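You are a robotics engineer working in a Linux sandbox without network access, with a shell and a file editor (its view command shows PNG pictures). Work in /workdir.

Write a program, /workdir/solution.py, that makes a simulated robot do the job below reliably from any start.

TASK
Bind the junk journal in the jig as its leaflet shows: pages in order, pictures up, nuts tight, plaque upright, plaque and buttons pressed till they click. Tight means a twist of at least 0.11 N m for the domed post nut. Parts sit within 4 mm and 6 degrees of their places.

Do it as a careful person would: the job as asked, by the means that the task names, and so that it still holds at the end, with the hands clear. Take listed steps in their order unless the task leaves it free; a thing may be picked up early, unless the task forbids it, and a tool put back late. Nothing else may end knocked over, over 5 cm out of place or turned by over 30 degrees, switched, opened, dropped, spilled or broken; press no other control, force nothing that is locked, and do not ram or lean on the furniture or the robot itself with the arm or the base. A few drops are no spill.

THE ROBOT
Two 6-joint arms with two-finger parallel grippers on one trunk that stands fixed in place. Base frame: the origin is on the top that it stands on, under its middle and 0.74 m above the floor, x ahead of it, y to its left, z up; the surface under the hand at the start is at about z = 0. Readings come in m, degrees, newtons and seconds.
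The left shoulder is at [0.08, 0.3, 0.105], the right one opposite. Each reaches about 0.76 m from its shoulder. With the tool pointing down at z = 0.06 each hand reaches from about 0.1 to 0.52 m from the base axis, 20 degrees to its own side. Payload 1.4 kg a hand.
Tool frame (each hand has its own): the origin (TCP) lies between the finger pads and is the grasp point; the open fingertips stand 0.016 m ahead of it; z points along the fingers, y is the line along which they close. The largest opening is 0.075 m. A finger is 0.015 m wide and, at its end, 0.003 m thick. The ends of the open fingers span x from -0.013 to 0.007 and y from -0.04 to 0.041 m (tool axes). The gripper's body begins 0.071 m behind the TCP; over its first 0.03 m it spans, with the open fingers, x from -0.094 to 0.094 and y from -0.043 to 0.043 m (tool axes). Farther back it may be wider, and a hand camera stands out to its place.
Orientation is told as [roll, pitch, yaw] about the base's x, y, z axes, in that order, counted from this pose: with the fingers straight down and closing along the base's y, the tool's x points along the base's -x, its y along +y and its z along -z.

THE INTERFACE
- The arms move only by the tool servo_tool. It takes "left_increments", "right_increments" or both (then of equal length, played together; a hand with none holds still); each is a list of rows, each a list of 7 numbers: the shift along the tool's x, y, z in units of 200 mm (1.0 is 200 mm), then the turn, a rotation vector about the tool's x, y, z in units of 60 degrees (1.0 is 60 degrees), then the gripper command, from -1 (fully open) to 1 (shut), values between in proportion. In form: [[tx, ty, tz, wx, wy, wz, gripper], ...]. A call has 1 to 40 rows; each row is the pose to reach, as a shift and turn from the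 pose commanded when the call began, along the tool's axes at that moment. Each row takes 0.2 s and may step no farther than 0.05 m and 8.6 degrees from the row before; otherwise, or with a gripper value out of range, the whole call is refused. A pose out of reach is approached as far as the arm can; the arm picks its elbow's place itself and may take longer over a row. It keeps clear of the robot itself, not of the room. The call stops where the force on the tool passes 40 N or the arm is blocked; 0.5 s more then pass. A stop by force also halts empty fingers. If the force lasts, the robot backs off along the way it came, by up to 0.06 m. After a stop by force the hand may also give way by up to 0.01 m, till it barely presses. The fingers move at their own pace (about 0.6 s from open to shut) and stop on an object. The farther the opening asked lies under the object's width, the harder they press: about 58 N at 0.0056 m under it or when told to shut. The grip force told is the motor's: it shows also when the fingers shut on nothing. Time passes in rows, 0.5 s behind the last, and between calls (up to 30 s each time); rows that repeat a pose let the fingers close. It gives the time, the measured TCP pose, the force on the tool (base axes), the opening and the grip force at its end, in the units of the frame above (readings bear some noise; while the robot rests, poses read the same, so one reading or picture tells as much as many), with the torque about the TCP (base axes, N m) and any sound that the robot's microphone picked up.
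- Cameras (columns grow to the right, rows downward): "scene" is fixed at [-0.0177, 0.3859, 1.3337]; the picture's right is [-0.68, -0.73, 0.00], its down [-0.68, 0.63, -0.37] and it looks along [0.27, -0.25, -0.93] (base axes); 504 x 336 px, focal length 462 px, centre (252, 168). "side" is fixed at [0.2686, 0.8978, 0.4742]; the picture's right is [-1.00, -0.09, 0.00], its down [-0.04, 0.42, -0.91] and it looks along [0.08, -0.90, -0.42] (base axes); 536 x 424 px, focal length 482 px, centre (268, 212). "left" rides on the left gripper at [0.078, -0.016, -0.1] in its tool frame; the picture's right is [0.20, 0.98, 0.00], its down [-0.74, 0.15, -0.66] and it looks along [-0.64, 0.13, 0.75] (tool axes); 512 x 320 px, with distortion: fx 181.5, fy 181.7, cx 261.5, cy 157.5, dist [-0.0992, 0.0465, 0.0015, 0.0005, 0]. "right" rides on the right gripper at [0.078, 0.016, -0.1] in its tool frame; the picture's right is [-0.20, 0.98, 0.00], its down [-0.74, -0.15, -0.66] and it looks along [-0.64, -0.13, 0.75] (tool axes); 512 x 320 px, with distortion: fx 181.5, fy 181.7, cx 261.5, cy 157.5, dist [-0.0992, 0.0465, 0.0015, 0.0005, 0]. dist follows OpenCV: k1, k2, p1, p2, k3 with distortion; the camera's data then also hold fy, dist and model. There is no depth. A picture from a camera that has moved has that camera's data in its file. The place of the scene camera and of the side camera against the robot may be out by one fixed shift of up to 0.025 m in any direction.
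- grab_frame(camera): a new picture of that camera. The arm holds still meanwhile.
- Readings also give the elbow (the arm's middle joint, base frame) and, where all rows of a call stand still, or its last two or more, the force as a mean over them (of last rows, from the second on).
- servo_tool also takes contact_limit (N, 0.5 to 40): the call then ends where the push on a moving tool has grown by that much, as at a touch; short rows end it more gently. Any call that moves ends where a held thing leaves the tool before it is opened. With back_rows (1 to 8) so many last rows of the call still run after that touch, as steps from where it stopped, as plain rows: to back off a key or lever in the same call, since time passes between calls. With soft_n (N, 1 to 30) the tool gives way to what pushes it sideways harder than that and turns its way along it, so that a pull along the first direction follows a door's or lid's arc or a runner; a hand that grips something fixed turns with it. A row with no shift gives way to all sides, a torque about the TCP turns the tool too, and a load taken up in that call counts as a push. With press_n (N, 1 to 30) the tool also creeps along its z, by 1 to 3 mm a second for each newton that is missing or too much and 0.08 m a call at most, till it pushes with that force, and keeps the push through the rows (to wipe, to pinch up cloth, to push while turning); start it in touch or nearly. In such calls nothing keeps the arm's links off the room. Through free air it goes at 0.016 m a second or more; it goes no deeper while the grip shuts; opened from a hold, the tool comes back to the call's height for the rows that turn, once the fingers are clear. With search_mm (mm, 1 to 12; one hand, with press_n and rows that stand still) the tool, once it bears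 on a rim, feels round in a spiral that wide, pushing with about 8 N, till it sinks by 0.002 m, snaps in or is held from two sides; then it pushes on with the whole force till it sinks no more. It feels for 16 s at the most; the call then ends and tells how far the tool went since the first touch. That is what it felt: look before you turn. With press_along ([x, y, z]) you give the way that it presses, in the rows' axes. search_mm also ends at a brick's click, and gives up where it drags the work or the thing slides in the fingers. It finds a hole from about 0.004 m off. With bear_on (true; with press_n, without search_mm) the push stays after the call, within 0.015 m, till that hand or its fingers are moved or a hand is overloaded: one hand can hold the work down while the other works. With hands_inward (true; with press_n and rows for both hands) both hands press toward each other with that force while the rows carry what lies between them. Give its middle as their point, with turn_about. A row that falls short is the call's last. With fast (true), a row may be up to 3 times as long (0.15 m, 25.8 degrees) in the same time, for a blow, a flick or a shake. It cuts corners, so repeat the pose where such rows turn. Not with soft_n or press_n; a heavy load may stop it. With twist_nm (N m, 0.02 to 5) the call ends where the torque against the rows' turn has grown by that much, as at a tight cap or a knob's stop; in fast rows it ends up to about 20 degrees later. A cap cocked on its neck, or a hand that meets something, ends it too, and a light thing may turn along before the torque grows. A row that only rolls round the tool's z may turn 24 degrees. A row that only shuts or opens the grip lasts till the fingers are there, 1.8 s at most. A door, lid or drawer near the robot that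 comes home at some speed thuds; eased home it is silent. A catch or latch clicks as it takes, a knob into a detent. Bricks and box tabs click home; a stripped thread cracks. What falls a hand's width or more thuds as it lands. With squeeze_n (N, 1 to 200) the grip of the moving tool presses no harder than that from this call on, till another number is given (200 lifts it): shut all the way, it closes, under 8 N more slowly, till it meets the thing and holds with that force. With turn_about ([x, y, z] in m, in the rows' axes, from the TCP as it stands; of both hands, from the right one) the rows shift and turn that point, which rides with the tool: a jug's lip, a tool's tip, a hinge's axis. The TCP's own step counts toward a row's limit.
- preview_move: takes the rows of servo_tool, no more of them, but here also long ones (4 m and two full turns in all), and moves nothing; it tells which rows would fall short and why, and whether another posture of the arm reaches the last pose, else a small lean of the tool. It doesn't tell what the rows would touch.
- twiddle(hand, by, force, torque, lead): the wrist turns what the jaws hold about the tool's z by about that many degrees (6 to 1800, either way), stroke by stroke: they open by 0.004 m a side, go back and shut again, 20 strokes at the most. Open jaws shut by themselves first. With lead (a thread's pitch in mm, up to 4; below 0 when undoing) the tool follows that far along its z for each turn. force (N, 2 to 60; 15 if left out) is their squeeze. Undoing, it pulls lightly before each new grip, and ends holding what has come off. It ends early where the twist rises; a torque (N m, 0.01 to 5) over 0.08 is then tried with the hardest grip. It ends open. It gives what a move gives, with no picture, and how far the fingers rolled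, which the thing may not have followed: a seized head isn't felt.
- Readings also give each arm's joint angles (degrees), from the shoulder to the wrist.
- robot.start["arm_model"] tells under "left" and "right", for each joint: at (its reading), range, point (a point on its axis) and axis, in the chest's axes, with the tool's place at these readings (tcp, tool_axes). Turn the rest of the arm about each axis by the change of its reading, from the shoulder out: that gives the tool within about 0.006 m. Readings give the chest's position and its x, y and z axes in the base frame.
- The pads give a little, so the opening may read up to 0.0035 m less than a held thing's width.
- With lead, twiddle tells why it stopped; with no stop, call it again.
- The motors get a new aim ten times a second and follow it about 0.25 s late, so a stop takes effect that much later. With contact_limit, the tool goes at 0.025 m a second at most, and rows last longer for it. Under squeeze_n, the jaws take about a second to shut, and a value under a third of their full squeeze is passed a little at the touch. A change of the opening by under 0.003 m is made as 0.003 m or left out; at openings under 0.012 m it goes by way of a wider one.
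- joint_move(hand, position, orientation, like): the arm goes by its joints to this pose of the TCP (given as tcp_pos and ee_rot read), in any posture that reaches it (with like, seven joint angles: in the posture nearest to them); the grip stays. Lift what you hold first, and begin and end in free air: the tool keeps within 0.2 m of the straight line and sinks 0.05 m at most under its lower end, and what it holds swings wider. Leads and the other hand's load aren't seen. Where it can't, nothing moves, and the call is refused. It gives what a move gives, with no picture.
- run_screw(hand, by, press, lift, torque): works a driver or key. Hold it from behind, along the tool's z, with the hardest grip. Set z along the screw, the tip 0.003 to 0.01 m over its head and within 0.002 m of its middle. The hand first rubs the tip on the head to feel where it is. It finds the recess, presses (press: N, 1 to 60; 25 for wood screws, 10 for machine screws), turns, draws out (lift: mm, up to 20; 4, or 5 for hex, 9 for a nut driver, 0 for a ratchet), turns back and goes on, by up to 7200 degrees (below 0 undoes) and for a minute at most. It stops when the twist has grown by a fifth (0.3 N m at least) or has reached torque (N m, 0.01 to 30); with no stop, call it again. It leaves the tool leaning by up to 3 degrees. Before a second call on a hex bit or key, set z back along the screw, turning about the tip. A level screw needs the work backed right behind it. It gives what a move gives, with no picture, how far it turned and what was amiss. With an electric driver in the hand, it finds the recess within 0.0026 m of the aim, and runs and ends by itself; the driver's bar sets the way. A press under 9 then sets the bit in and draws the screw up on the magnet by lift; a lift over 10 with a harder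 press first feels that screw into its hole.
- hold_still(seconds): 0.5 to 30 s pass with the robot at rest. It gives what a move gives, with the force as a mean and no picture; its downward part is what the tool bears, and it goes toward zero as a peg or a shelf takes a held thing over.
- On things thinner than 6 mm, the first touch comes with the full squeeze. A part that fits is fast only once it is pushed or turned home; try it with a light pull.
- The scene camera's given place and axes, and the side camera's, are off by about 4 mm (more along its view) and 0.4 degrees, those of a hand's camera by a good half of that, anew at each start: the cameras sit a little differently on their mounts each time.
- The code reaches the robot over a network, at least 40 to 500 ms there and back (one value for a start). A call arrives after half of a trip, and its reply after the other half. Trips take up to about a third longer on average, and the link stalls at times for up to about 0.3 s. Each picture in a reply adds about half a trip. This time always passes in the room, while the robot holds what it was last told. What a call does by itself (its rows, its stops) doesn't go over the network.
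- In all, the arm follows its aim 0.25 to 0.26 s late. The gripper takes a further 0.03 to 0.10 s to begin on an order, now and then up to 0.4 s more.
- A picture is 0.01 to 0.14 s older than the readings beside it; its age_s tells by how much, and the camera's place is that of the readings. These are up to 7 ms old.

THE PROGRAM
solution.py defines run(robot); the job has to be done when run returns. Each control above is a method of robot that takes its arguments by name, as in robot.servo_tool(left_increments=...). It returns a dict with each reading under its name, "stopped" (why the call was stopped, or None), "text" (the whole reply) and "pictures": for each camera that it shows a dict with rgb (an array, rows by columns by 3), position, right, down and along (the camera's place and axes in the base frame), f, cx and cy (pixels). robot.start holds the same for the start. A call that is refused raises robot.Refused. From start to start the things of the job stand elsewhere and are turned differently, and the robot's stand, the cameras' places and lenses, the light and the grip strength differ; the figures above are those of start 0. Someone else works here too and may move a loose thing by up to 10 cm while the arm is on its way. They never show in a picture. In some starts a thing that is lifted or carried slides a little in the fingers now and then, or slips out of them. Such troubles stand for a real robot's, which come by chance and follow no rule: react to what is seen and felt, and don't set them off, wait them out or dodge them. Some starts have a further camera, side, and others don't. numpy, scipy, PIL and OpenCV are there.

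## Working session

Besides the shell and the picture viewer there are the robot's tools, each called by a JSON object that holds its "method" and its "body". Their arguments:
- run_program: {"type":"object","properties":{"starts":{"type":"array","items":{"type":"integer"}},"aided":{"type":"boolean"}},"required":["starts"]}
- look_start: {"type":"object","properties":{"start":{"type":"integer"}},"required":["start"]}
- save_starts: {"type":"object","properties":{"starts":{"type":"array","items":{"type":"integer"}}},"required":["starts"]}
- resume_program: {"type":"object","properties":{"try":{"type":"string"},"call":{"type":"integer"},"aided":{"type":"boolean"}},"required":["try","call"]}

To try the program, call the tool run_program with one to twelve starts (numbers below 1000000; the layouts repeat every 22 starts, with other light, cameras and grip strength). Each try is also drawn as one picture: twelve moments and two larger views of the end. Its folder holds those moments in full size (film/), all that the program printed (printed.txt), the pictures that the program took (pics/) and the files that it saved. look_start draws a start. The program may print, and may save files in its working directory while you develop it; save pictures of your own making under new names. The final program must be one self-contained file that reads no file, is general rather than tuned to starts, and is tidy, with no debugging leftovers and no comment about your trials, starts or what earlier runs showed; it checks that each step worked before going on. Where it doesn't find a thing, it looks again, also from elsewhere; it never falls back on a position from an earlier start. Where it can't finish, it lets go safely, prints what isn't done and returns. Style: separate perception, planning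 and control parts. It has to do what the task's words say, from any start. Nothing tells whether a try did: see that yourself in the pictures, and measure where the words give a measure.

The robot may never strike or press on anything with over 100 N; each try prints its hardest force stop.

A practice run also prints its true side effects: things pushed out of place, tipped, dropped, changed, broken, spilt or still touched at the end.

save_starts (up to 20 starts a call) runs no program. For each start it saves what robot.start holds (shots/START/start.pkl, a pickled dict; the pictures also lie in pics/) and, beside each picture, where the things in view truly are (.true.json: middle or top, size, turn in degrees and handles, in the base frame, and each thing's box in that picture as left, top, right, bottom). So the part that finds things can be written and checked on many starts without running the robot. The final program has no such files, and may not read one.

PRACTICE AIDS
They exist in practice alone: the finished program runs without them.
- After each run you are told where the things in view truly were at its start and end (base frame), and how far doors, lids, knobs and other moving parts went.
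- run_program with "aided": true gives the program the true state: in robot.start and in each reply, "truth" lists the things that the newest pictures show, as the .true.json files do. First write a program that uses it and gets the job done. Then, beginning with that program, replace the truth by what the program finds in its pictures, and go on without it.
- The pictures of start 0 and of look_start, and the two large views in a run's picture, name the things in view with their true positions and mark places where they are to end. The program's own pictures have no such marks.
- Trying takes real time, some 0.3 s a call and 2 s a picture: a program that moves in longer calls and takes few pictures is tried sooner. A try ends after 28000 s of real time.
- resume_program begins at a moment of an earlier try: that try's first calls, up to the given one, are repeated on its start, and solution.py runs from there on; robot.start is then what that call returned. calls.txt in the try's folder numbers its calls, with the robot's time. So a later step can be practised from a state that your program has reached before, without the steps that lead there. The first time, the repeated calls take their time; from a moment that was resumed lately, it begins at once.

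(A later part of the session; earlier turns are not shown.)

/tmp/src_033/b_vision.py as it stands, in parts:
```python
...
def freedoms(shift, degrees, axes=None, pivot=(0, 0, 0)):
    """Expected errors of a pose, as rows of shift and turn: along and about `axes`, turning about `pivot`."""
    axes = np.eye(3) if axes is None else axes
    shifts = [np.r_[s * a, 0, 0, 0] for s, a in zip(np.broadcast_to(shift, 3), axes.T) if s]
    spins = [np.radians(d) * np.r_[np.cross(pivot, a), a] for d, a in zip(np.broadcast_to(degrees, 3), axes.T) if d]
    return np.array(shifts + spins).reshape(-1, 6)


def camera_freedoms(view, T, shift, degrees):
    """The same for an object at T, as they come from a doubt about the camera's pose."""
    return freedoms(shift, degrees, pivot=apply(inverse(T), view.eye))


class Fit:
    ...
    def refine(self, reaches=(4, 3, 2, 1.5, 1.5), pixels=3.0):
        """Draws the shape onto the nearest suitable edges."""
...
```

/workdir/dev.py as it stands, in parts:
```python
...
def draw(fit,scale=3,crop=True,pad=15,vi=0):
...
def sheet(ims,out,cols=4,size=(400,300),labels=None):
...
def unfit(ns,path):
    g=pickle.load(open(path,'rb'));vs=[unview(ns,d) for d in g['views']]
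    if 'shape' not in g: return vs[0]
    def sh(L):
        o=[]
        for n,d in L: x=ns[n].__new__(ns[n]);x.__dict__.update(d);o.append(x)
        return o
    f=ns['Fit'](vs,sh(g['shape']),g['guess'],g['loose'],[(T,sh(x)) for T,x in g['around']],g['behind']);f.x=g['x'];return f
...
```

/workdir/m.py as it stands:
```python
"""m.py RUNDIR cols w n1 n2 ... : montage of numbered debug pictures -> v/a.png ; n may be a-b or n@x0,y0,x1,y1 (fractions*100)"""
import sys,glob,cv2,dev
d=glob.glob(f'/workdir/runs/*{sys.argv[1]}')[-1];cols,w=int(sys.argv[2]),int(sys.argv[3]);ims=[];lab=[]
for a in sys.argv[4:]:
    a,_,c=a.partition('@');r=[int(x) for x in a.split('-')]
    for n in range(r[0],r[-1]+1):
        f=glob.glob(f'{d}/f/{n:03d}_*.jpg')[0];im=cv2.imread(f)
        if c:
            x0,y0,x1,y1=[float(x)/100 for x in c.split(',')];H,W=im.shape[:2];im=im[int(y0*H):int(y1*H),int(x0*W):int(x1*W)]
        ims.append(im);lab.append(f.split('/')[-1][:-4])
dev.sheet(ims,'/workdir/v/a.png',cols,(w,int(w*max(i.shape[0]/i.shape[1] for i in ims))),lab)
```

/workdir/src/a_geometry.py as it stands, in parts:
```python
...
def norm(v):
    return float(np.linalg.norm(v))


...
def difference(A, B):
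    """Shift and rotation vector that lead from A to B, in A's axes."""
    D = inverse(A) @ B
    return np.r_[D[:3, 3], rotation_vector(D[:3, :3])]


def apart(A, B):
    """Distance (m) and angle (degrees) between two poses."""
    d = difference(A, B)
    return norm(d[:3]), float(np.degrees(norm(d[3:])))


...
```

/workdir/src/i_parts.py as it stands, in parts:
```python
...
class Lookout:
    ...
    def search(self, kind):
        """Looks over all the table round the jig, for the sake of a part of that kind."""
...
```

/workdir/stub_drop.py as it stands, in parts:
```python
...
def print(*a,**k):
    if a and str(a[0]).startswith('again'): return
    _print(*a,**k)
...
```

```bash
cd /workdir && cat dev.py | sed -n 1,140p
```

```text
"""development helpers (not part of the final program)"""
import os,re,pickle,json,time,glob
import numpy as np
np.set_printoptions(precision=4,suppress=True,linewidth=170)
def load(ns,*parts):
    for f in sorted(glob.glob('/workdir/src/*.py')):
        if not parts or os.path.basename(f)[0] in parts: exec(compile(open(f).read(),f,'exec'),ns)
def start_no(): return int(re.search(r'start(\d+)',os.getcwd()).group(1))
JIG={0:(.315,.135),1:(.245,.05),2:(.355,.15),3:(.335,.15),4:(.285,.095),5:(.33,.165),6:(.335,-.275),7:(.30,-.275),8:(.31,.16),9:(.345,.145),10:(.275,.10),11:(.29,.17),12:(.27,.085),13:(.325,.03),14:(.325,-.17),15:(.28,-.255),16:(.34,.05),17:(.315,.145),18:(.29,.135),19:(.33,.04),20:(.275,.085),21:(.29,.15)}
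def truth(s): return json.load(open(f'/workdir/shots/{28 if s%22==6 else s%22}/pics/000_scene.true.json'))['things']
def draw(fit,scale=3,crop=True,pad=15,vi=0):
    import cv2
    v=fit.views[vi];im=cv2.resize(np.clip(v.rgb,0,255).astype(np.uint8)[...,::-1],None,fx=scale,fy=scale,interpolation=cv2.INTER_CUBIC).copy()
    k=0;UV=None
    for e in fit.edges:
        s=fit.support[k:k+len(e)] if len(fit.offsets) else np.zeros(len(e));k+=len(e)
        if e.view is not v: continue
        T=fit.T;UV=v.project(e.local@T[:3,:3].T+T[:3,3])
        for (u,w),q in zip(UV,s): cv2.circle(im,(int((u+.5)*scale),int((w+.5)*scale)),1,(0,255,0) if q>.3 else (0,0,255),-1)
    if crop and UV is not None:
        a=np.maximum(UV.min(0)-pad,0)*scale;b=(UV.max(0)+pad)*scale;im=im[int(a[1]):int(b[1]),int(a[0]):int(b[0])]
    return im
def sheet(ims,out,cols=4,size=(400,300),labels=None):
    import cv2
    rows=-(-len(ims)//cols);M=np.zeros((rows*size[1],cols*size[0],3),np.uint8)
    for k,im in enumerate(ims):
        if im is None or not im.size: continue
        s=min(size[0]/im.shape[1],size[1]/im.shape[0]);im=cv2.resize(im,(max(1,int(im.shape[1]*s)),max(1,int(im.shape[0]*s))),interpolation=cv2.INTER_AREA if s<1 else cv2.INTER_CUBIC)
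        y,x=k//cols*size[1],k%cols*size[0];M[y:y+im.shape[0],x:x+im.shape[1]]=im
        if labels:
            for c,t in(((0,0,0),3),((0,255,255),1)): cv2.putText(M,str(labels[k]),(x+2,y+13),0,.45,c,t)
    cv2.imwrite(out,M)
class Rec:
    """records all calls and replies"""
    def __init__(s,robot): s.r=robot;s.start=robot.start;s.Refused=robot.Refused;s.log=[('start',{},robot.start)]
    def __getattr__(s,n):
        def f(**k):
            r=getattr(s.r,n)(**k);s.log.append((n,k,r));return r
        return f
    def save(s): pickle.dump(s.log,open('rec.pkl','wb'))

class Dbg:
    """debug hooks: log file, drawn fits, call counting"""
    def __init__(s,ns,robot=None):
        s.ns=ns;s.n=0;s.t0=time.process_time();s.f=open('log.txt','a');s.robot=robot;os.makedirs('f',exist_ok=True)
        ns.update(note=s.note,show=s.show,show_view=s.show_view)
    def note(s,*a):
        r=s.robot
        print(f'[{getattr(r,"calls",0)} {getattr(r,"t",0):.0f}s c{time.process_time()-s.t0:.0f}]',*[f'{x:.3f}' if isinstance(x,float) else (np.round(x,4) if isinstance(x,np.ndarray) else x) for x in a],file=s.f,flush=True)
    def show(s,fit,tag,*a):
        import cv2
        s.n+=1;d=s.ns['difference'](fit.guess,fit.T)
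        s.note(f'#{s.n} {tag} match {fit.match:.2f}/{len(fit.offsets)} d',(d[:3]*1e3).round(1),np.degrees(d[3:]).round(1),*[x.round(1) if isinstance(x,np.ndarray) else x for x in a])
        cv2.imwrite(f'f/{s.n:03d}_{tag}.jpg',draw(fit,2,False),[1,88])
        if s.ns['DEV'].get('keep',1):
            g=dict(fit.__dict__);g['views']=[s.slim(v) for v in fit.views];g['edges']=[];g['shape']=s.dump(fit.shape);g['around']=[(T,s.dump(x)) for T,x in fit.around]
            pickle.dump(g,open(f'f/{s.n:03d}.pkl','wb'))
    def dump(s,shape): return [(type(x).__name__,x.__dict__) for x in shape]
    def slim(s,v):
        d=dict(v.__dict__);d['rgb']=v.rgb.astype(np.uint8);d.pop('tones');d['robot_depth']=v.robot_depth.astype(np.float16);return d
    def show_view(s,v,tag,*a):
        import cv2
        s.n+=1;s.note(f'#{s.n} {tag}',*a);cv2.imwrite(f'f/{s.n:03d}_{tag}.jpg',v.rgb[...,::-1].astype(np.uint8),[1,92])
        if s.ns['DEV'].get('keep',1): pickle.dump(dict(views=[s.slim(v)]),open(f'f/{s.n:03d}.pkl','wb'))
def unview(ns,d):
    import cv2
    v=ns['View'].__new__(ns['View']);v.__dict__.update(d);v.rgb=v.rgb.astype(np.float32);v.tones=ns['tones'](cv2.GaussianBlur(v.rgb,(0,0),.6));v.robot_depth=v.robot_depth.astype(float);return v
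def unfit(ns,path):
    g=pickle.load(open(path,'rb'));vs=[unview(ns,d) for d in g['views']]
    if 'shape' not in g: return vs[0]
    def sh(L):
        o=[]
        for n,d in L: x=ns[n].__new__(ns[n]);x.__dict__.update(d);o.append(x)
        return o
    f=ns['Fit'](vs,sh(g['shape']),g['guess'],g['loose'],[(T,sh(x)) for T,x in g['around']],g['behind']);f.x=g['x'];return f
class Count:
    """counts calls and logs the replies' remarks"""
    def __init__(s,robot): s.r=robot;s.start=robot.start;s.Refused=robot.Refused;s.calls=0;s.t=0;s.f=open('replies.txt','a');s.last=robot.start
    def __getattr__(s,n):
        def f(**k):
            r=getattr(s.r,n)(**k);s.calls+=1;s.t=r.get('time_s',s.t);s.last=r
            if n!='grab_frame':
                h=k.get('hand') or ('left' if 'left_increments' in k else 'right')
                odd=[l for l in r['text'].splitlines() if not re.match(r'(left|right|chest|time)[_ ][a-z_ \']+:',l)]
                print(s.calls,n,h,{a:(len(b) if a.endswith('ments') else b) for a,b in k.items()},'t',s.t,'stop',r['stopped'],'p',r[h+'_tcp_pos'],'F',r[h+'_wrist_force'],'M',r[h+'_wrist_torque'],'o',r[h+'_opening'],r[h+'_gripper_force'],odd,file=s.f,flush=True)
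            return r
        return f
def harness(ns,robot,main):
    import traceback
    robot=Count(robot);d=Dbg(ns,robot)
    try: main(robot)
    except Exception:
        t=traceback.format_exc();d.note(t);print(t.splitlines()[-1])
    print('calls',robot.calls,'t',robot.t,'cpu',round(time.process_time()-d.t0))

# ---- checkpoints: the program's state at a call, for resume_program
import io
class _P(pickle.Pickler):
    def __init__(s,f,ns,robot): super().__init__(f);s.ns=ns;s.robot=robot
    def persistent_id(s,o):
        if o is s.robot: return ('robot',)
        if isinstance(o,type) and s.ns.get(o.__name__) is o and not o.__module__.startswith(('scipy','numpy')): return ('class',o.__name__)
class _U(pickle.Unpickler):
    def __init__(s,f,ns,robot): super().__init__(f);s.ns=ns;s.robot=robot
    def persistent_load(s,p): return s.robot if p[0]=='robot' else s.ns[p[1]]
def save(ns,robot,state,tag):
    os.makedirs('ck',exist_ok=True)
    last=robot.last
    with open(f'ck/{tag}_{robot.calls}.pkl','wb') as f: _P(f,ns,robot).dump(state)
    ns['note']('checkpoint',tag,robot.calls)
def restore(ns,robot,run,tag):
    path=sorted(glob.glob(f'/workdir/runs/{run}/ck/{tag}_*.pkl'))[-1]
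    if robot is not None and hasattr(robot,'calls'): robot.calls=int(re.search(r'_(\d+).pkl',path)[1])
    return _U(open(path,'rb'),ns,robot).load()
```

```bash
cd /workdir && cat > t63.py <<'E'
from t50 import *
import glob,os
R=[]
for p in sorted(glob.glob('runs/029_start*/f/*_ready_*.jpg')+glob.glob('runs/03[12]_start*/f/*_ready_*.jpg')):
    f=dev.unfit(globals(),re.sub(r'_ready.*','.pkl',p)) if (re:=__import__('re')) else 0
    kind=p.split('_')[-1][:-4]
    out=[]
    for k in(1,2.8):
        loose=f.loose.copy();big=np.linalg.norm(loose[:,3:],axis=1)==0;loose[:2]*=k;loose[~big]*=min(k,2)
        out.append(Fit(f.views,f.shape,f.guess,loose,f.around,f.behind).search(300 if k==1 else 900,pixels=2.5))
    a,b=out;d=apart(a.T,b.T)[0]*1e3
    R.append((p,kind,a.match,b.match,d,apart(a.guess,a.T)[0]*1e3))
    if d>1.2 or a.match<.22: print(p[5:],round(a.match,2),round(b.match,2),'apart',round(d,1),'from guess',round(R[-1][-1],1))
print(len(R))
E
OPENBLAS_NUM_THREADS=1 python t63.py
```

```text
029_start56/f/129_ready_strip.jpg 0.31 0.27 apart 1.6 from guess 1.9
029_start56/f/179_ready_button.jpg 0.01 0.01 apart 0.0 from guess 0.0
029_start57/f/166_ready_strip.jpg 0.29 0.23 apart 1.7 from guess 2.3
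029_start57/f/207_ready_plaque.jpg 0.26 0.14 apart 4.6 from guess 4.1
029_start58/f/189_ready_nut.jpg 0.31 0.35 apart 2.3 from guess 2.0
029_start59/f/177_ready_button.jpg 0.13 0.6 apart 6.1 from guess 1.8
029_start59/f/179_ready_button.jpg 0.22 0.57 apart 4.7 from guess 0.8
029_start62/f/170_ready_nut.jpg 0.44 0.44 apart 1.4 from guess 1.2
029_start62/f/197_ready_button.jpg 0.48 0.48 apart 1.6 from guess 1.6
029_start63/f/138_ready_strip.jpg 0.31 0.23 apart 1.9 from guess 0.6
031_start55/f/036_ready_nut.jpg 0.46 0.45 apart 1.3 from guess 0.9
031_start56/f/056_ready_nut.jpg 0.34 0.45 apart 1.9 from guess 0.8
031_start57/f/049_ready_nut.jpg 0.18 0.31 apart 4.4 from guess 0.3
031_start57/f/064_ready_nut.jpg 0.23 0.27 apart 1.5 from guess 0.3
031_start59/f/046_ready_nut.jpg 0.29 0.34 apart 2.0 from guess 1.7
031_start59/f/172_ready_button.jpg 0.44 0.62 apart 1.6 from guess 3.5
032_start55/f/348_ready_nut.jpg 0.09 0.35 apart 8.1 from guess 0.3
032_start55/f/379_ready_nut.jpg 0.09 0.23 apart 7.2 from guess 0.4
032_start58/f/439_ready_plaque.jpg 0.07 0.19 apart 19.8 from guess 2.5
032_start60/f/028_ready_strip.jpg 0.32 0.24 apart 2.0 from guess 2.7
032_start60/f/337_ready_nut.jpg 0.08 0.11 apart 3.4 from guess 0.3
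032_start60/f/572_ready_plaque.jpg 0.14 0.34 apart 14.0 from guess 1.1
032_start60/f/575_ready_plaque.jpg 0.11 0.26 apart 13.7 from guess 1.2
032_start60/f/578_ready_plaque.jpg 0.13 0.33 apart 14.1 from guess 1.4
032_start60/f/581_ready_plaque.jpg 0.07 0.27 apart 14.9 from guess 0.5
032_start60/f/584_ready_plaque.jpg 0.11 0.28 apart 13.9 from guess 0.8
032_start60/f/587_ready_plaque.jpg 0.1 0.38 apart 13.7 from guess 1.0
032_start60/f/590_ready_plaque.jpg 0.11 0.39 apart 14.4 from guess 2.0
032_start60/f/595_ready_button.jpg 0.49 0.52 apart 1.7 from guess 2.3
032_start60/f/600_ready_button.jpg 0.06 0.53 apart 12.8 from guess 0.2
032_start60/f/603_ready_button.jpg 0.08 0.58 apart 14.7 from guess 0.5
032_start60/f/607_ready_button.jpg 0.05 0.39 apart 15.0 from guess 0.3
032_start60/f/613_ready_button.jpg 0.05 0.5 apart 14.6 from guess 0.6
032_start60/f/616_ready_button.jpg 0.04 0.32 apart 13.5 from guess 0.2
032_start60/f/620_ready_button.jpg 0.06 0.52 apart 11.9 from guess 0.1
032_start60/f/623_ready_button.jpg 0.04 0.54 apart 14.6 from guess 0.4
032_start60/f/635_ready_button.jpg 0.17 0.57 apart 4.1 from guess 1.5
032_start61/f/378_ready_washer.jpg 0.14 0.16 apart 0.5 from guess 0.8
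032_start61/f/452_ready_washer.jpg 0.14 0.13 apart 0.2 from guess 0.5
032_start61/f/516_ready_nut.jpg 0.09 0.07 apart 0.7 from guess 0.3
032_start61/f/572_ready_nut.jpg 0.02 0.02 apart 0.0 from guess 0.0
032_start61/f/583_ready_nut.jpg 0.35 0.35 apart 1.3 from guess 0.4
032_start61/f/648_ready_nut.jpg 0.16 0.28 apart 3.7 from guess 1.0
032_start61/f/781_ready_plaque.jpg 0.17 0.24 apart 7.8 from guess 2.2
032_start62/f/354_ready_nut.jpg 0.13 0.29 apart 32.0 from guess 0.2
032_start62/f/384_ready_nut.jpg 0.16 0.17 apart 2.7 from guess 0.4
032_start62/f/416_ready_nut.jpg 0.2 0.39 apart 4.1 from guess 1.7
032_start62/f/651_ready_button.jpg 0.55 0.56 apart 1.3 from guess 0.7
360
```

```bash
cd /workdir && grep -n "#5[6-9][0-9]\|#60[0-9]\|learnt\|grasp\|AGAIN" runs/032_start60/log.txt | awk -F: '$1>1' | sed -n '/#566/,/#604/p' | cut -c1-190 | head -70
```

```text
1302:[1033 3033s c695] #566 lying_plaque match 0.05/77 d [ 1.5 -0.2  0.3] [-0.6  0.4  3.1] 16 [489.  235.9   7.7]
1304:[1035 3038s c697] #567 lying_plaque match 0.79/48 d [ 1.  -0.9  0.1] [ 0.   0.  -1.7] 0 [506.8 234.9   0.1]
1305:[1035 3038s c699] grasp plaque left True tip [0.4386 0.     2.5655] tool z [ 0.29  0.03 -0.96]
1307:[1038 3051s c699] #568 ready_plaque match 0.51/57 d [-0.2  3.1  0. ] [ 0.   0.  -0.1]
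1313:[1043 3058s c699] #569 at_plaque [-0.3937  0.6586  0.9482]
1320:[1050 3074s c699] AGAIN the left hand has lost what it held 
1323:[1055 3083s c700] learnt left left over [0.0087 1.4999] zero [ 0.5  0.2  0.2  2.1  1.2 -1.6] seat [-0.0002  0.0003 -0.0003]
1324:[1055 3083s c700] #570 stray_plaque match 0.36/58 d [ 1.  -0.1  0.2] [-0.6  0.3  4.1] 9 [27.2 28.6 52.2]
1325:[1055 3083s c700] #571 lying_plaque match 0.36/58 d [ 1.  -0.1  0.2] [-0.6  0.3  4.1] 9 [349.9  56.3  52.2]
1326:[1055 3083s c701] grasp plaque left False tip [  0.     -15.5457   3.8567] tool z [ 0.04 -0.13 -0.99]
1328:[1058 3093s c701] #572 ready_plaque match 0.14/81 d [ 0.1 -1.1  0.2] [-0. -0. -0.]
1329:[1058 3093s c701] AGAIN the plaque isn't where it was 
1332:[1063 3103s c701] learnt left left over [0.0088 1.5297] zero [ 0.5  0.1  0.2  2.1  1.3 -1.6] seat [-0.0002  0.0004 -0.0005]
1333:[1063 3103s c702] #573 stray_plaque match 0.38/61 d [1.3 0.1 0.1] [-0.8  0.2  4.5] 8 [27.4 28.5 52.2]
1334:[1063 3103s c702] #574 lying_plaque match 0.38/61 d [1.3 0.1 0.1] [-0.8  0.2  4.5] 8 [350.1  56.2  52.2]
1335:[1063 3103s c702] grasp plaque right False tip [  0.     -14.4656   3.74  ] tool z [-0.05  0.29 -0.96]
1338:[1067 3117s c702] #575 ready_plaque match 0.11/75 d [-0.3  1.1 -0.1] [0. 0. 0.]
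1339:[1067 3117s c702] AGAIN the plaque isn't where it was 
1343:[1072 3129s c703] learnt left left over [0.0081 1.3379] zero [ 0.6  0.   0.2  1.9  1.3 -1.5] seat [-0.0003  0.0005 -0.0007]
1344:[1072 3129s c703] #576 stray_plaque match 0.35/63 d [ 0.6 -0.2  0.4] [-0.7 -0.2  3.7] 9 [26.8 28.5 52.4]
1345:[1072 3129s c703] #577 lying_plaque match 0.35/63 d [ 0.6 -0.2  0.4] [-0.7 -0.2  3.7] 9 [349.5  56.2  52.4]
1346:[1072 3129s c704] grasp plaque left False tip [  0.     -15.5455   3.8399] tool z [ 0.04 -0.13 -0.99]
1348:[1075 3140s c704] #578 ready_plaque match 0.13/81 d [ 0.7 -1.2  0.2] [-0. -0. -0.]
1349:[1075 3140s c704] AGAIN the plaque isn't where it was 
1352:[1080 3152s c705] learnt left left over [0.0088 1.5106] zero [ 0.6  0.   0.1  1.9  1.3 -1.5] seat [-0.0004  0.0005 -0.0007]
1354:[1082 3154s c705] learnt left left over [0.0077 1.422 ] zero [ 0.6  0.1  0.2  1.9  1.4 -1.5] seat [-0.0005  0.0005 -0.0008]
1355:[1082 3154s c706] #579 stray_plaque match 0.35/63 d [ 1.  -0.2  0.4] [-0.6 -0.7  4.1] 9 [27.  28.5 52.4]
1356:[1082 3154s c706] #580 lying_plaque match 0.35/63 d [ 1.  -0.2  0.4] [-0.6 -0.7  4.1] 9 [349.7  56.1  52.4]
1357:[1082 3154s c706] grasp plaque right False tip [0.1347 0.     3.5185] tool z [ 0.26  0.2  -0.95]
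1360:[1086 3166s c706] #581 ready_plaque match 0.07/66 d [ 0.5 -0.1  0. ] [0. 0. 0.]
1361:[1086 3166s c706] AGAIN the plaque isn't where it was 
1365:[1091 3178s c707] learnt left left over [0.0075 1.3524] zero [ 0.7  0.1  0.2  1.9  1.4 -1.4] seat [-0.0007  0.0006 -0.0009]
1366:[1091 3178s c707] #582 stray_plaque match 0.44/58 d [ 1.3 -0.5  0.2] [-0.8 -2.9  3.6] 9 [27.6 28.3 52.2]
1367:[1091 3178s c707] #583 lying_plaque match 0.44/58 d [ 1.3 -0.5  0.2] [-0.8 -2.9  3.6] 9 [350.3  56.   52.2]
1368:[1091 3178s c708] grasp plaque right False tip [  0.     -14.4652   3.7152] tool z [-0.    0.3  -0.95]
1371:[1095 3193s c708] #584 ready_plaque match 0.11/75 d [-0.   0.8 -0.1] [0.  0.  0.1]
1372:[1095 3193s c708] AGAIN the plaque isn't where it was 
1376:[1100 3206s c709] learnt left left over [0.0067 1.1218] zero [ 0.7  0.1  0.2  1.7  1.5 -1.4] seat [-0.0007  0.0007 -0.0011]
1377:[1100 3206s c709] #585 stray_plaque match 0.36/63 d [ 0.6 -0.2  0.4] [-0.3 -0.9  3.9] 9 [26.9 28.5 52.4]
1378:[1100 3206s c709] #586 lying_plaque match 0.36/63 d [ 0.6 -0.2  0.4] [-0.3 -0.9  3.9] 9 [349.6  56.1  52.4]
1379:[1100 3206s c709] grasp plaque left False tip [0.1443 0.     2.507 ] tool z [ 0.09  0.18 -0.98]
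1381:[1104 3220s c710] #587 ready_plaque match 0.10/63 d [-0.8 -0.6  0.1] [-0. -0. -0.]
1382:[1104 3220s c710] AGAIN the plaque isn't where it was 
1385:[1109 3233s c710] learnt left left over [0.0082 1.3876] zero [ 0.7  0.1  0.2  1.7  1.5 -1.3] seat [-0.0008  0.0008 -0.0012]
1386:[1109 3233s c710] #588 stray_plaque match 0.39/63 d [ 1.1 -0.3  0.3] [-1.1  0.3  4.2] 8 [27.1 28.5 52.3]
1387:[1109 3233s c710] #589 lying_plaque match 0.39/63 d [ 1.1 -0.3  0.3] [-1.1  0.3  4.2] 8 [349.8  56.2  52.3]
1388:[1109 3233s c711] grasp plaque left False tip [0.1997 0.     2.5134] tool z [ 0.11  0.17 -0.98]
1390:[1112 3241s c711] #590 ready_plaque match 0.11/65 d [ 1.4 -1.4  0.2] [-0.  -0.  -0.1]
1396:[1117 3250s c713] #591 lying_button match 0.64/30 d [-3.9  1.5  0. ] [0. 0. 0.] 0 [470.3 103.6   0. ]
1401:[1122 3268s c718] #592 behind_button [ 0.6834 -0.1378 -0.7024] [0.8, 1.0, 1.5]
1403:[1124 3272s c718] #593 shoved_button [0.4367 0.6199 2.2765] [6.2, -1.7, -0.3]
1406:[1127 3279s c720] #594 lying_button match 0.63/32 d [-1.5  2.5  0. ] [0. 0. 0.] 0 [454.7  85.2   0. ]
1407:[1127 3279s c722] grasp button left True tip [0.  0.  1.5] tool z [ 0.  0. -1.]
1409:[1130 3291s c722] #595 ready_button match 0.49/26 d [-0.6  2.2  0. ] [0. 0. 0.]
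1416:[1136 3298s c722] #596 at_button [ 0.2399  0.2964 -0.1096]
1423:[1143 3314s c722] AGAIN the left hand has lost what it held 
1426:[1148 3322s c723] learnt left left over [0.0086 1.4358] zero [ 0.8  0.2  0.3  1.7  1.6 -1.3] seat [-0.0009  0.0008 -0.0012]
1427:[1148 3322s c723] #597 stray_button match 0.55/29 d [-0.1  2.4  0.1] [-0.1  0.4  0. ] 0 [-24.1 -14.1  48.1]
1428:[1148 3322s c723] #598 stray_button match 0.01/11 d [-0. -0.  0.] [0. 0. 0.] 0 [ 31.5 -76.8   0. ]
1429:[1148 3322s c723] #599 lying_button match 0.55/29 d [-0.1  2.4  0.1] [-0.1  0.4  0. ] 0 [298.6  13.6  48.1]
1430:[1148 3322s c732] grasp button left True tip [0.0118 0.0068 1.5   ] tool z [-0.  0. -1.]
1432:[1152 3344s c732] #600 ready_button match 0.06/28 d [-0.2 -0.  -0. ] [0. 0. 0.]
1433:[1152 3344s c732] AGAIN the button isn't where it was 
1436:[1157 3357s c733] learnt left left over [0.0074 0.9659] zero [ 0.9  0.2  0.4  1.3  1.6 -1.1] seat [-0.0009  0.0011 -0.0014]
1437:[1157 3357s c733] #601 stray_button match 0.63/28 d [0.8 2.3 0.2] [-0.6  0.9  0. ] 1 [-24.7 -14.2  48.2]
1438:[1157 3357s c733] #602 lying_button match 0.63/28 d [0.8 2.3 0.2] [-0.6  0.9  0. ] 1 [298.   13.4  48.2]
1439:[1157 3357s c743] grasp button left True tip [-0.1054 -0.2223  1.5152] tool z [-0.07 -0.12 -0.99]
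1441:[1161 3380s c743] #603 ready_button match 0.08/26 d [ 0.5 -0.1  0. ] [ 0.  0. -0.]
1442:[1161 3380s c743] AGAIN the button isn't where it was 
1445:[1166 3392s c743] learnt left left over [0.008  1.3045] zero [ 0.9  0.4  0.5  1.2  1.6 -1.1] seat [-0.001   0.0011 -0.0012]
```

```bash
cd /workdir && cat > t64.py <<'E'
from t50 import *
import re
f=dev.unfit(globals(),'runs/032_start60/f/573.pkl');g=dev.unfit(globals(),'runs/032_start60/f/575.pkl')
ims=[]
for h in (f,g):
    T,shape=h.around[0]
    k=Fit(h.views,shape,T,freedoms(.0001,0),h.around[1:],TABLE).refine((1.5,));print(k.match);ims.append(dev.draw(k,3))
    k=Fit(h.views,shape,T,camera_freedoms(h.views[0],T,.01,2),h.around[1:],TABLE).search(3000);print(k.match,difference(T,k.T));ims.append(dev.draw(k,3))
dev.sheet(ims,'v/a.png',2,(700,520))
E
python t64.py; grep "learnt" runs/032_start60/log.txt | sed -E 's/ zero.*//' | awk '{printf "%s%s %s%s | ", $1,$5,$8,$9}' | cut -c1-3000
```

```text
0.3344934275119158
0.34273038254039984 [-0.0002  0.      0.0005  0.0021  0.0119  0.0004]
0.1312966609058305
0.24648262176259986 [ 0.0096  0.0061 -0.0041  0.0476 -0.009   0.0039]
[10left [0.00040.0816] | [12left [0.00140.3392] | [14left [0.00120.2747] | [16left [0.00270.333 | [18left [0.00090.1414] | [20left [0.00080.134 | [22left [0.00090.3529] | [25right [0.00040.0754] | [27right [0.00280.535 | [29right [0.00070.2658] | [31right [0.00090.1277] | [33right [0.00040.2869] | [35right [0.00110.3072] | [37right [0.0010.0851] | [67right [0.00040.0858] | [98left [0.0020.1831] | [125left [0.00120.2395] | [127left [0.00240.2042] | [140left [0.00180.2805] | [594left [0.00160.246 | [602left [0.00170.2179] | [638left [0.00190.1693] | [733left [0.00060.1626] | [747left [0.00110.2926] | [762left [0.00080.2117] | [777left [0.00070.219 | [1055left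 [0.00871.4999] | [1063left [0.00881.5297] | [1072left [0.00811.3379] | [1080left [0.00881.5106] | [1082left [0.00771.422 | [1091left [0.00751.3524] | [1100left [0.00671.1218] | [1109left [0.00821.3876] | [1148left [0.00861.4358] | [1157left [0.00740.9659] | [1166left [0.0081.3045] | [1174left [0.00751.2145] | [1182left [0.00731.1576] | [1191left [0.00490.7928] | [1200left [0.00641.1311] | [1223left [0.00110.4207] | [1238left [0.00150.3675] | [1253left [0.00150.3669] | [1300left [0.00951.3528] | 
```

View /workdir/v/a.png

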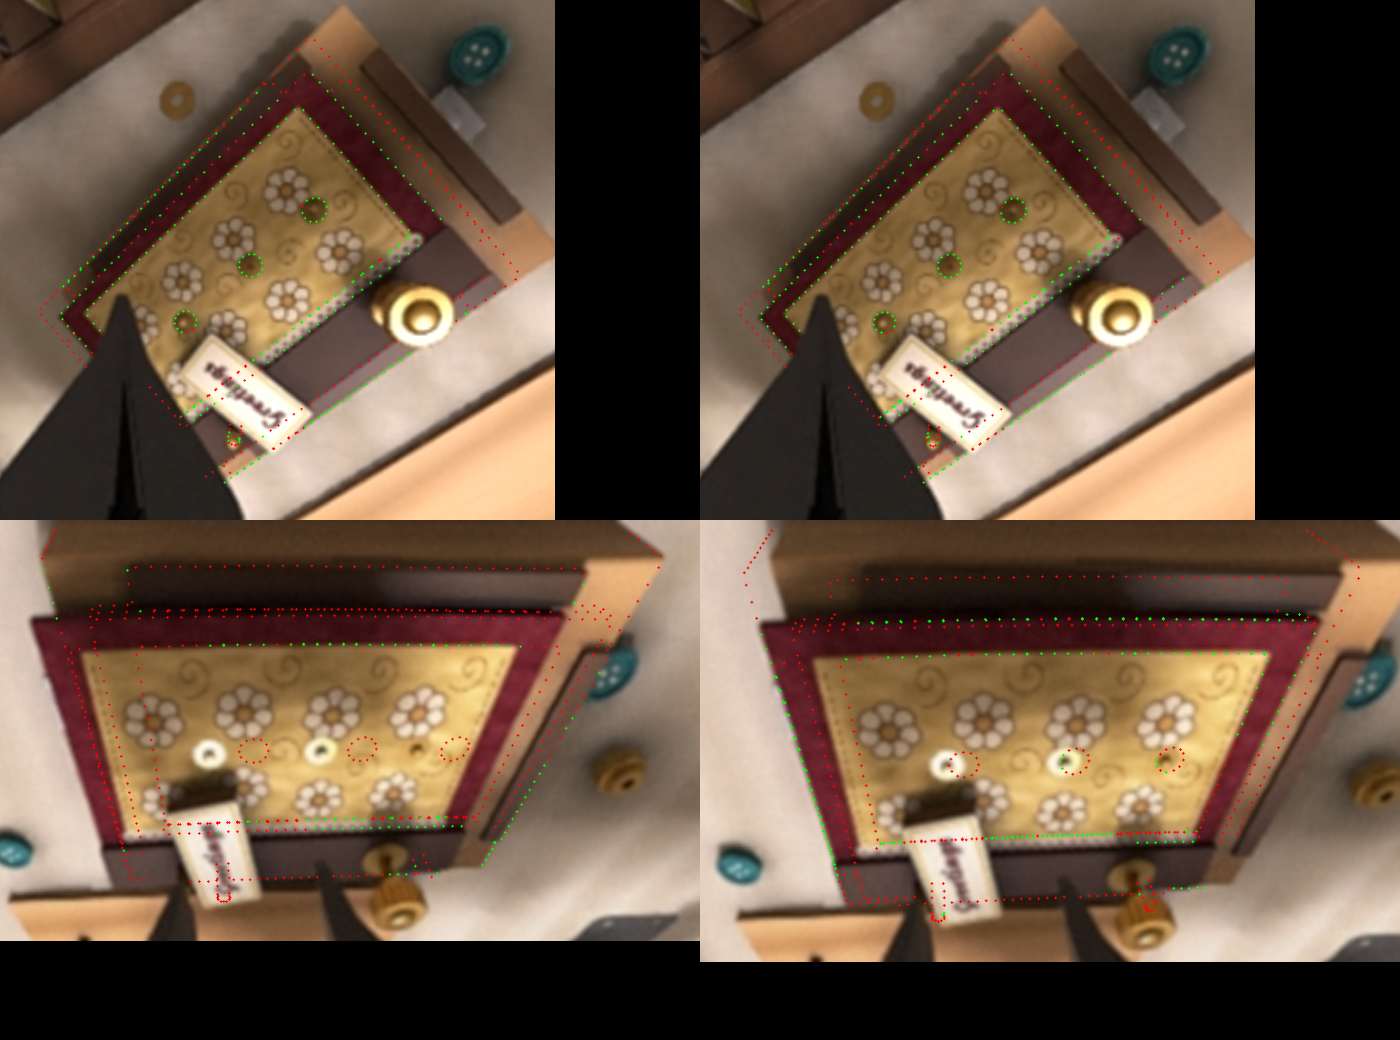

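```bash
cd /workdir && awk '{n=substr($1,2)+0} n>=775 && n<=1035' runs/032_start60/log.txt | grep -v " move \|survey\|lying_" | cut -c1-170 | head -70; cat stub_drop.py
```

```text
[775 2192s c487] peck [ 0.4 -2.2  0. ] [ 2.1 -1.4  0. ] [-4.0, 0.9, 1.8]
[777 2194s c487] #454 jig match 0.43/380 d [ 0.3  0.3 -0.2] [-0.1 -0.1 -0.2]
[777 2194s c487] learnt left left over [0.0007 0.219 ] zero [ 0.5  0.2  0.2  2.1  1.2 -1.6] seat [-0.0001  0.0002 -0.0001]
[777 2194s c488] #455 held_nut match 0.44/24 d [-0.2 -0.2  0. ] [ 0. -0. -0.] tilt 0.331 [0.44, 0.44] mid -0.057 0.179
[778 2199s c488] rim -2.080 [4.1, -1.6, 6.2]
[779 2202s c488] peck [0. 0. 0.] [-3.5  2.1 -0.2] [2.4, -0.4, 7.0]
[780 2207s c488] peck [ 1.8 -1.   0. ] [-3.3  2.5 -0.4] [-1.8, 2.1, 1.7]
[781 2212s c488] peck [ 2.4 -1.6  0. ] [ 1.7 -0.3  2.4] [-2.5, 0.7, 3.4]
[782 2217s c488] peck [ 1.6 -1.2  0. ] [1.1 1.2 0.4] [-4.4, 2.1, 2.4]
[783 2222s c488] peck [ 1.2 -1.2  0. ] [2.5 0.8 0.4] [-0.6, -0.2, 2.2]
[784 2227s c488] peck [ 0.6 -1.1  0. ] [ 2.4 -0.1  0.7] [-4.2, 2.1, 1.5]
[785 2231s c488] peck [ 0.3 -1.   0. ] [ 1.8 -0.5  0.7] [-2.9, 1.3, 0.7]
[786 2236s c488] peck [ 0.1 -0.9  0. ] [ 0.7 -0.   0.3] [-5.4, 3.2, 1.4]
[787 2241s c488] peck [-0.2 -0.6  0. ] [1.6 1.  0.4] [-4.2, 2.2, 0.9]
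[788 2246s c488] peck [-0.3 -0.6  0. ] [0.1 1.1 0.6] [-4.0, 2.4, 1.3]
[789 2250s c488] peck [-0.9 -1.4  0. ] [0.8 0.2 0.3] [-4.5, 1.6, 0.9]
[790 2255s c488] peck [-1.2 -1.1  0. ] [0.2 0.4 0.6] [-1.7, 1.3, 2.3]
[791 2257s c488] AGAIN the nut doesn't go on 
[796 2275s c492] #456 down_nut [ 1.7986  0.1274 -2.1377]
[813 2324s c504] hints [('strip', 5.0, [0.091, 0.234]), ('plaque', 1.4, [0.172, 0.182]), ('brass', 1.8, [-0.152, 0.028]), ('button', 1.2, [0.149, 0.072]), ('brass', 1.2, 
[840 2411s c527] hints [('strip', 5.0, [0.091, 0.234]), ('plaque', 1.4, [0.172, 0.182]), ('brass', 2.1, [-0.15, 0.026]), ('button', 2.1, [0.146, 0.073]), ('button', 1.6, 
[851 2451s c538] AGAIN no nut was found 
[879 2534s c561] hints [('strip', 5.0, [0.091, 0.234]), ('plaque', 1.4, [0.172, 0.182]), ('brass', 1.9, [-0.152, 0.029]), ('brass', 1.5, [-0.02, -0.097]), ('button', 2.2,
[904 2610s c583] hints [('strip', 5.0, [0.091, 0.234]), ('plaque', 1.4, [0.172, 0.182]), ('brass', 1.7, [-0.15, 0.025]), ('brass', 2.0, [-0.021, -0.095]), ('button', 1.1,
[914 2644s c594] AGAIN no nut was found 
[937 2720s c614] hints [('strip', 5.0, [0.091, 0.234]), ('plaque', 1.4, [0.172, 0.182]), ('brass', 1.8, [-0.152, 0.032]), ('brass', 1.6, [-0.018, -0.094]), ('button', 1.1
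[954 2779s c628] hints [('strip', 5.0, [0.091, 0.234]), ('plaque', 1.4, [0.172, 0.182]), ('brass', 1.8, [-0.152, 0.032]), ('brass', 1.6, [-0.018, -0.097]), ('button', 2.3
[965 2817s c639] AGAIN no nut was found 
[987 2892s c658] hints [('strip', 5.0, [0.091, 0.234]), ('brass', 2.0, [-0.15, 0.031]), ('brass', 2.0, [-0.018, -0.094]), ('button', 2.3, [0.15, 0.077]), ('plaque', 1.0, 
[1012 2971s c680] hints [('strip', 5.0, [0.091, 0.234]), ('button', 1.5, [0.152, 0.073]), ('brass', 2.0, [-0.15, 0.031]), ('plaque', 1.5, [0.171, 0.18]), ('brass', 1.4, [
[1021 3004s c689] GAVE UP nut no nut was found
[1021 3004s c689] checkpoint p5 1021
[1021 3004s c689] ===== plaque
[1023 3010s c693] shove left [ 0.03 -0.23 -0.97] [-0.96  0.28 -0.09] [-0.0078  0.029   0.    ]
[1028 3024s c694] #564 behind_plaque [ 0.5643 -0.8158 -0.2111] [0.5, 0.4, 0.5]
[1030 3028s c694] #565 shoved_plaque [-1.2964  1.0842  1.3419] [3.1, -0.5, 0.2]
[1035 3038s c699] grasp plaque left True tip [0.4386 0.     2.5655] tool z [ 0.29  0.03 -0.96]
import os;os.environ['OPENBLAS_NUM_THREADS']='1'
import sys;sys.path.insert(0,'/workdir')
import dev
DEV={}
dev.load(globals());cv2.setNumThreads(1)
N=dev.start_no() if 'start' in os.getcwd() else 0
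rng=np.random.default_rng(N)
LEAFLET_ORDER[:]=['cover']
real_plan_grasp=plan_grasp
FORCE=[0]
def plan_grasp(*a):
    if FORCE[0]:
        FORCE[0]-=1;return None
    return real_plan_grasp(*a)
class Test(Piece):
    drops=0
    def screw_down(self,seat): self.seat=self.arm.tool@inverse(self.hold)
    def fit_on(self):
        arm=self.arm
        if not self.drops: return Piece.fit_on(self)
        self.drops-=1
        seat = best_seat(arm.model, self.bench, self.kind, self.seat, self.hold, self.width)[0]
        T=seat.copy();T[:3,3]=apply(self.bench.jig,np.array([rng.uniform(-.05,.05),rng.uniform(-.035,.025),POST_TOP+.02]))
        q=arm.model.joints(T@self.hold)
        if not joint_room(q)>0: T=shifted(seat,(POST_TOP+.02-seat[2,3])*Z-.012*Y);q=arm.model.joints(T@self.hold)
        self.place.travel(arm,q);arm.glide(shifted(T,-.015*Z)@self.hold)
        note('DROP',self.kind,(T[:3,3]-self.bench.jig[:3,3])*1e3)
        arm.grip(self.width+0.004);arm.grip(0.0)
        arm.check_load()
def main(robot):
    place=Workplace(robot);place.survey()
    Sheet(place,'cover').bind()
    lookout=Lookout(place);lookout.find_tray()
    for n,(kind,spot) in enumerate(PART_ORDER):
        dev.save(globals(),robot,lookout,f'p{n}')
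        FORCE[0]=int(n in (3,5,6) and N%22!=17)
        p=Test(place,lookout,kind,spot);p.drops=int(n in (1,2,3,4,5,6))
        note('=====',kind)
        try: p.mount()
        except (Trouble,ValueError) as t:
            note('GAVE UP',kind,t);print(kind,'FAILED',t)
            try: p.recover()
            except Exception as e: note('recover failed',e)
_print=print
def print(*a,**k):
    if a and str(a[0]).startswith('again'): return
    _print(*a,**k)
def run(robot): dev.harness(globals(),robot,main)
```

```bash
cd /workdir && awk '{n=substr($1,2)+0} n>=735 && n<=776' runs/032_start60/log.txt | grep -v " move \|survey" | cut -c1-150 | head -60; python m.py 032_start60 3 520 446 447 449 451 453 454 455 456 457 2>&1 | tail -1
```

```text
[736 2045s c485] #448 ready_nut match 0.57/26 d [ 2.1  3.1 -0. ] [0. 0. 0.]
[739 2050s c485] touch gap 2.729 rise 0.453 short [ 0.0696 -0.007  -3.9499]
[741 2052s c485] #449 at_nut [-1.7155  0.1861  0.1789]
[742 2054s c485] gripped 0.018 58.800
[747 2068s c486] #450 jig match 0.34/356 d [ 0.8  2.3 -0.2] [ 0.3 -0.2 -0. ]
[747 2068s c486] learnt left left over [0.0011 0.2926] zero [ 0.5  0.3  0.2  2.1  1.2 -1.7] seat [-0.0001  0.0002  0.0003]
[747 2068s c486] #451 held_nut match 0.39/25 d [ 0.3 -0.2 -0. ] [ 0. -0. -0.] tilt 0.491 [0.39, 0.38] mid 0.196 0.229
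[748 2072s c486] rim -2.712 [3.8, -2.3, 6.3]
[749 2075s c486] peck [0. 0. 0.] [ 1.1 -1.4  2.5] [4.9, -1.2, 7.9]
[750 2080s c486] peck [-1.   1.2  0. ] [1.  1.  0.8] [-1.7, 0.6, 1.3]
[751 2085s c486] peck [-1.8  0.4  0. ] [-0.1  1.   0.6] [-3.9, 0.9, 0.7]
[752 2090s c486] peck [-1.8 -0.4  0. ] [ 0.2 -0.   0.3] [-3.3, 2.1, 1.9]
[753 2095s c486] peck [0.4 0.1 0. ] [ 1.7 -0.3  0.5] [-2.4, 1.2, 1.5]
[754 2100s c486] peck [-2.3 -0.9  0. ] [-0.8 -0.6  0.6] [-0.4, 0.2, 3.7]
[755 2105s c486] peck [0.9 1.1 0. ] [1.6 0.5 0.6] [-4.5, 2.0, 2.0]
[756 2110s c486] peck [-1.7 -1.7  0. ] [ 0.6 -1.1  0.4] [-5.1, 2.1, 0.8]
[757 2114s c486] peck [1.5 0.  0. ] [ 2.1 -0.8  0.6] [-4.0, 1.3, 1.8]
[758 2119s c486] peck [1.3 1.3 0. ] [2.3 1.2 0.3] [-3.7, 2.5, 1.8]
[759 2124s c486] peck [-2.7  1.1  0. ] [-1.1  1.   0.3] [-2.9, 1.7, 0.9]
[760 2129s c486] peck [-2.  -1.9  0. ] [-0.  -1.6  0.7] [-3.4, 2.0, 1.1]
[762 2131s c487] #452 jig match 0.41/365 d [-0.2  0.7 -0.5] [-0.  -0.  -0.2]
[762 2131s c487] learnt left left over [0.0008 0.2117] zero [ 0.5  0.3  0.2  2.1  1.2 -1.6] seat [-0.0001  0.0002  0.0001]
[762 2131s c487] #453 held_nut match 0.44/24 d [-0.9 -1.1  0.1] [ 0. -0. -0.] tilt 0.091 [0.44, 0.43] mid -0.127 0.199
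[763 2136s c487] rim 0.177 [5.2, -0.9, 8.6]
[764 2139s c487] peck [0. 0. 0.] [ 0.4 -0.4  0.1] [1.0, -0.6, 5.2]
[765 2144s c487] peck [-1.2  0.9  0. ] [-0.5  0.4 -0.1] [-3.8, 1.8, 1.2]
[766 2148s c487] peck [0.7 1.2 0. ] [ 1.3  1.1 -0. ] [-3.5, 1.5, 0.3]
[767 2153s c487] peck [-1.  -1.1  0. ] [ 0.7 -1.4  0.1] [-3.6, 1.7, 1.4]
[768 2158s c487] peck [ 1.1 -0.1  0. ] [ 2.8 -0.6  0.1] [-2.6, 1.3, 1.9]
[769 2163s c487] peck [-2.  -0.8  0. ] [ 0.2 -0.6  0.1] [-2.7, 2.1, 1.5]
[770 2168s c487] peck [-2.4 -0.8  0. ] [-0.4  0.6  0.1] [-1.0, -0.5, 3.3]
[771 2173s c487] peck [-1.2  2.   0. ] [-0.1  1.6 -0.1] [-3.3, 1.5, 1.7]
[772 2178s c487] peck [-2.4 -1.2  0. ] [-0.9 -1.4  0.1] [-3.8, 1.8, 2.3]
[773 2182s c487] peck [0.6 0.  0. ] [ 1.9 -0.7 -0.1] [-3.1, 0.3, 1.6]
[774 2187s c487] peck [1.4 1.1 0. ] [ 2.5  0.6 -0.1] [-1.7, 0.7, 1.7]
[775 2192s c487] peck [ 0.4 -2.2  0. ] [ 2.1 -1.4  0. ] [-4.0, 0.9, 1.8]
```

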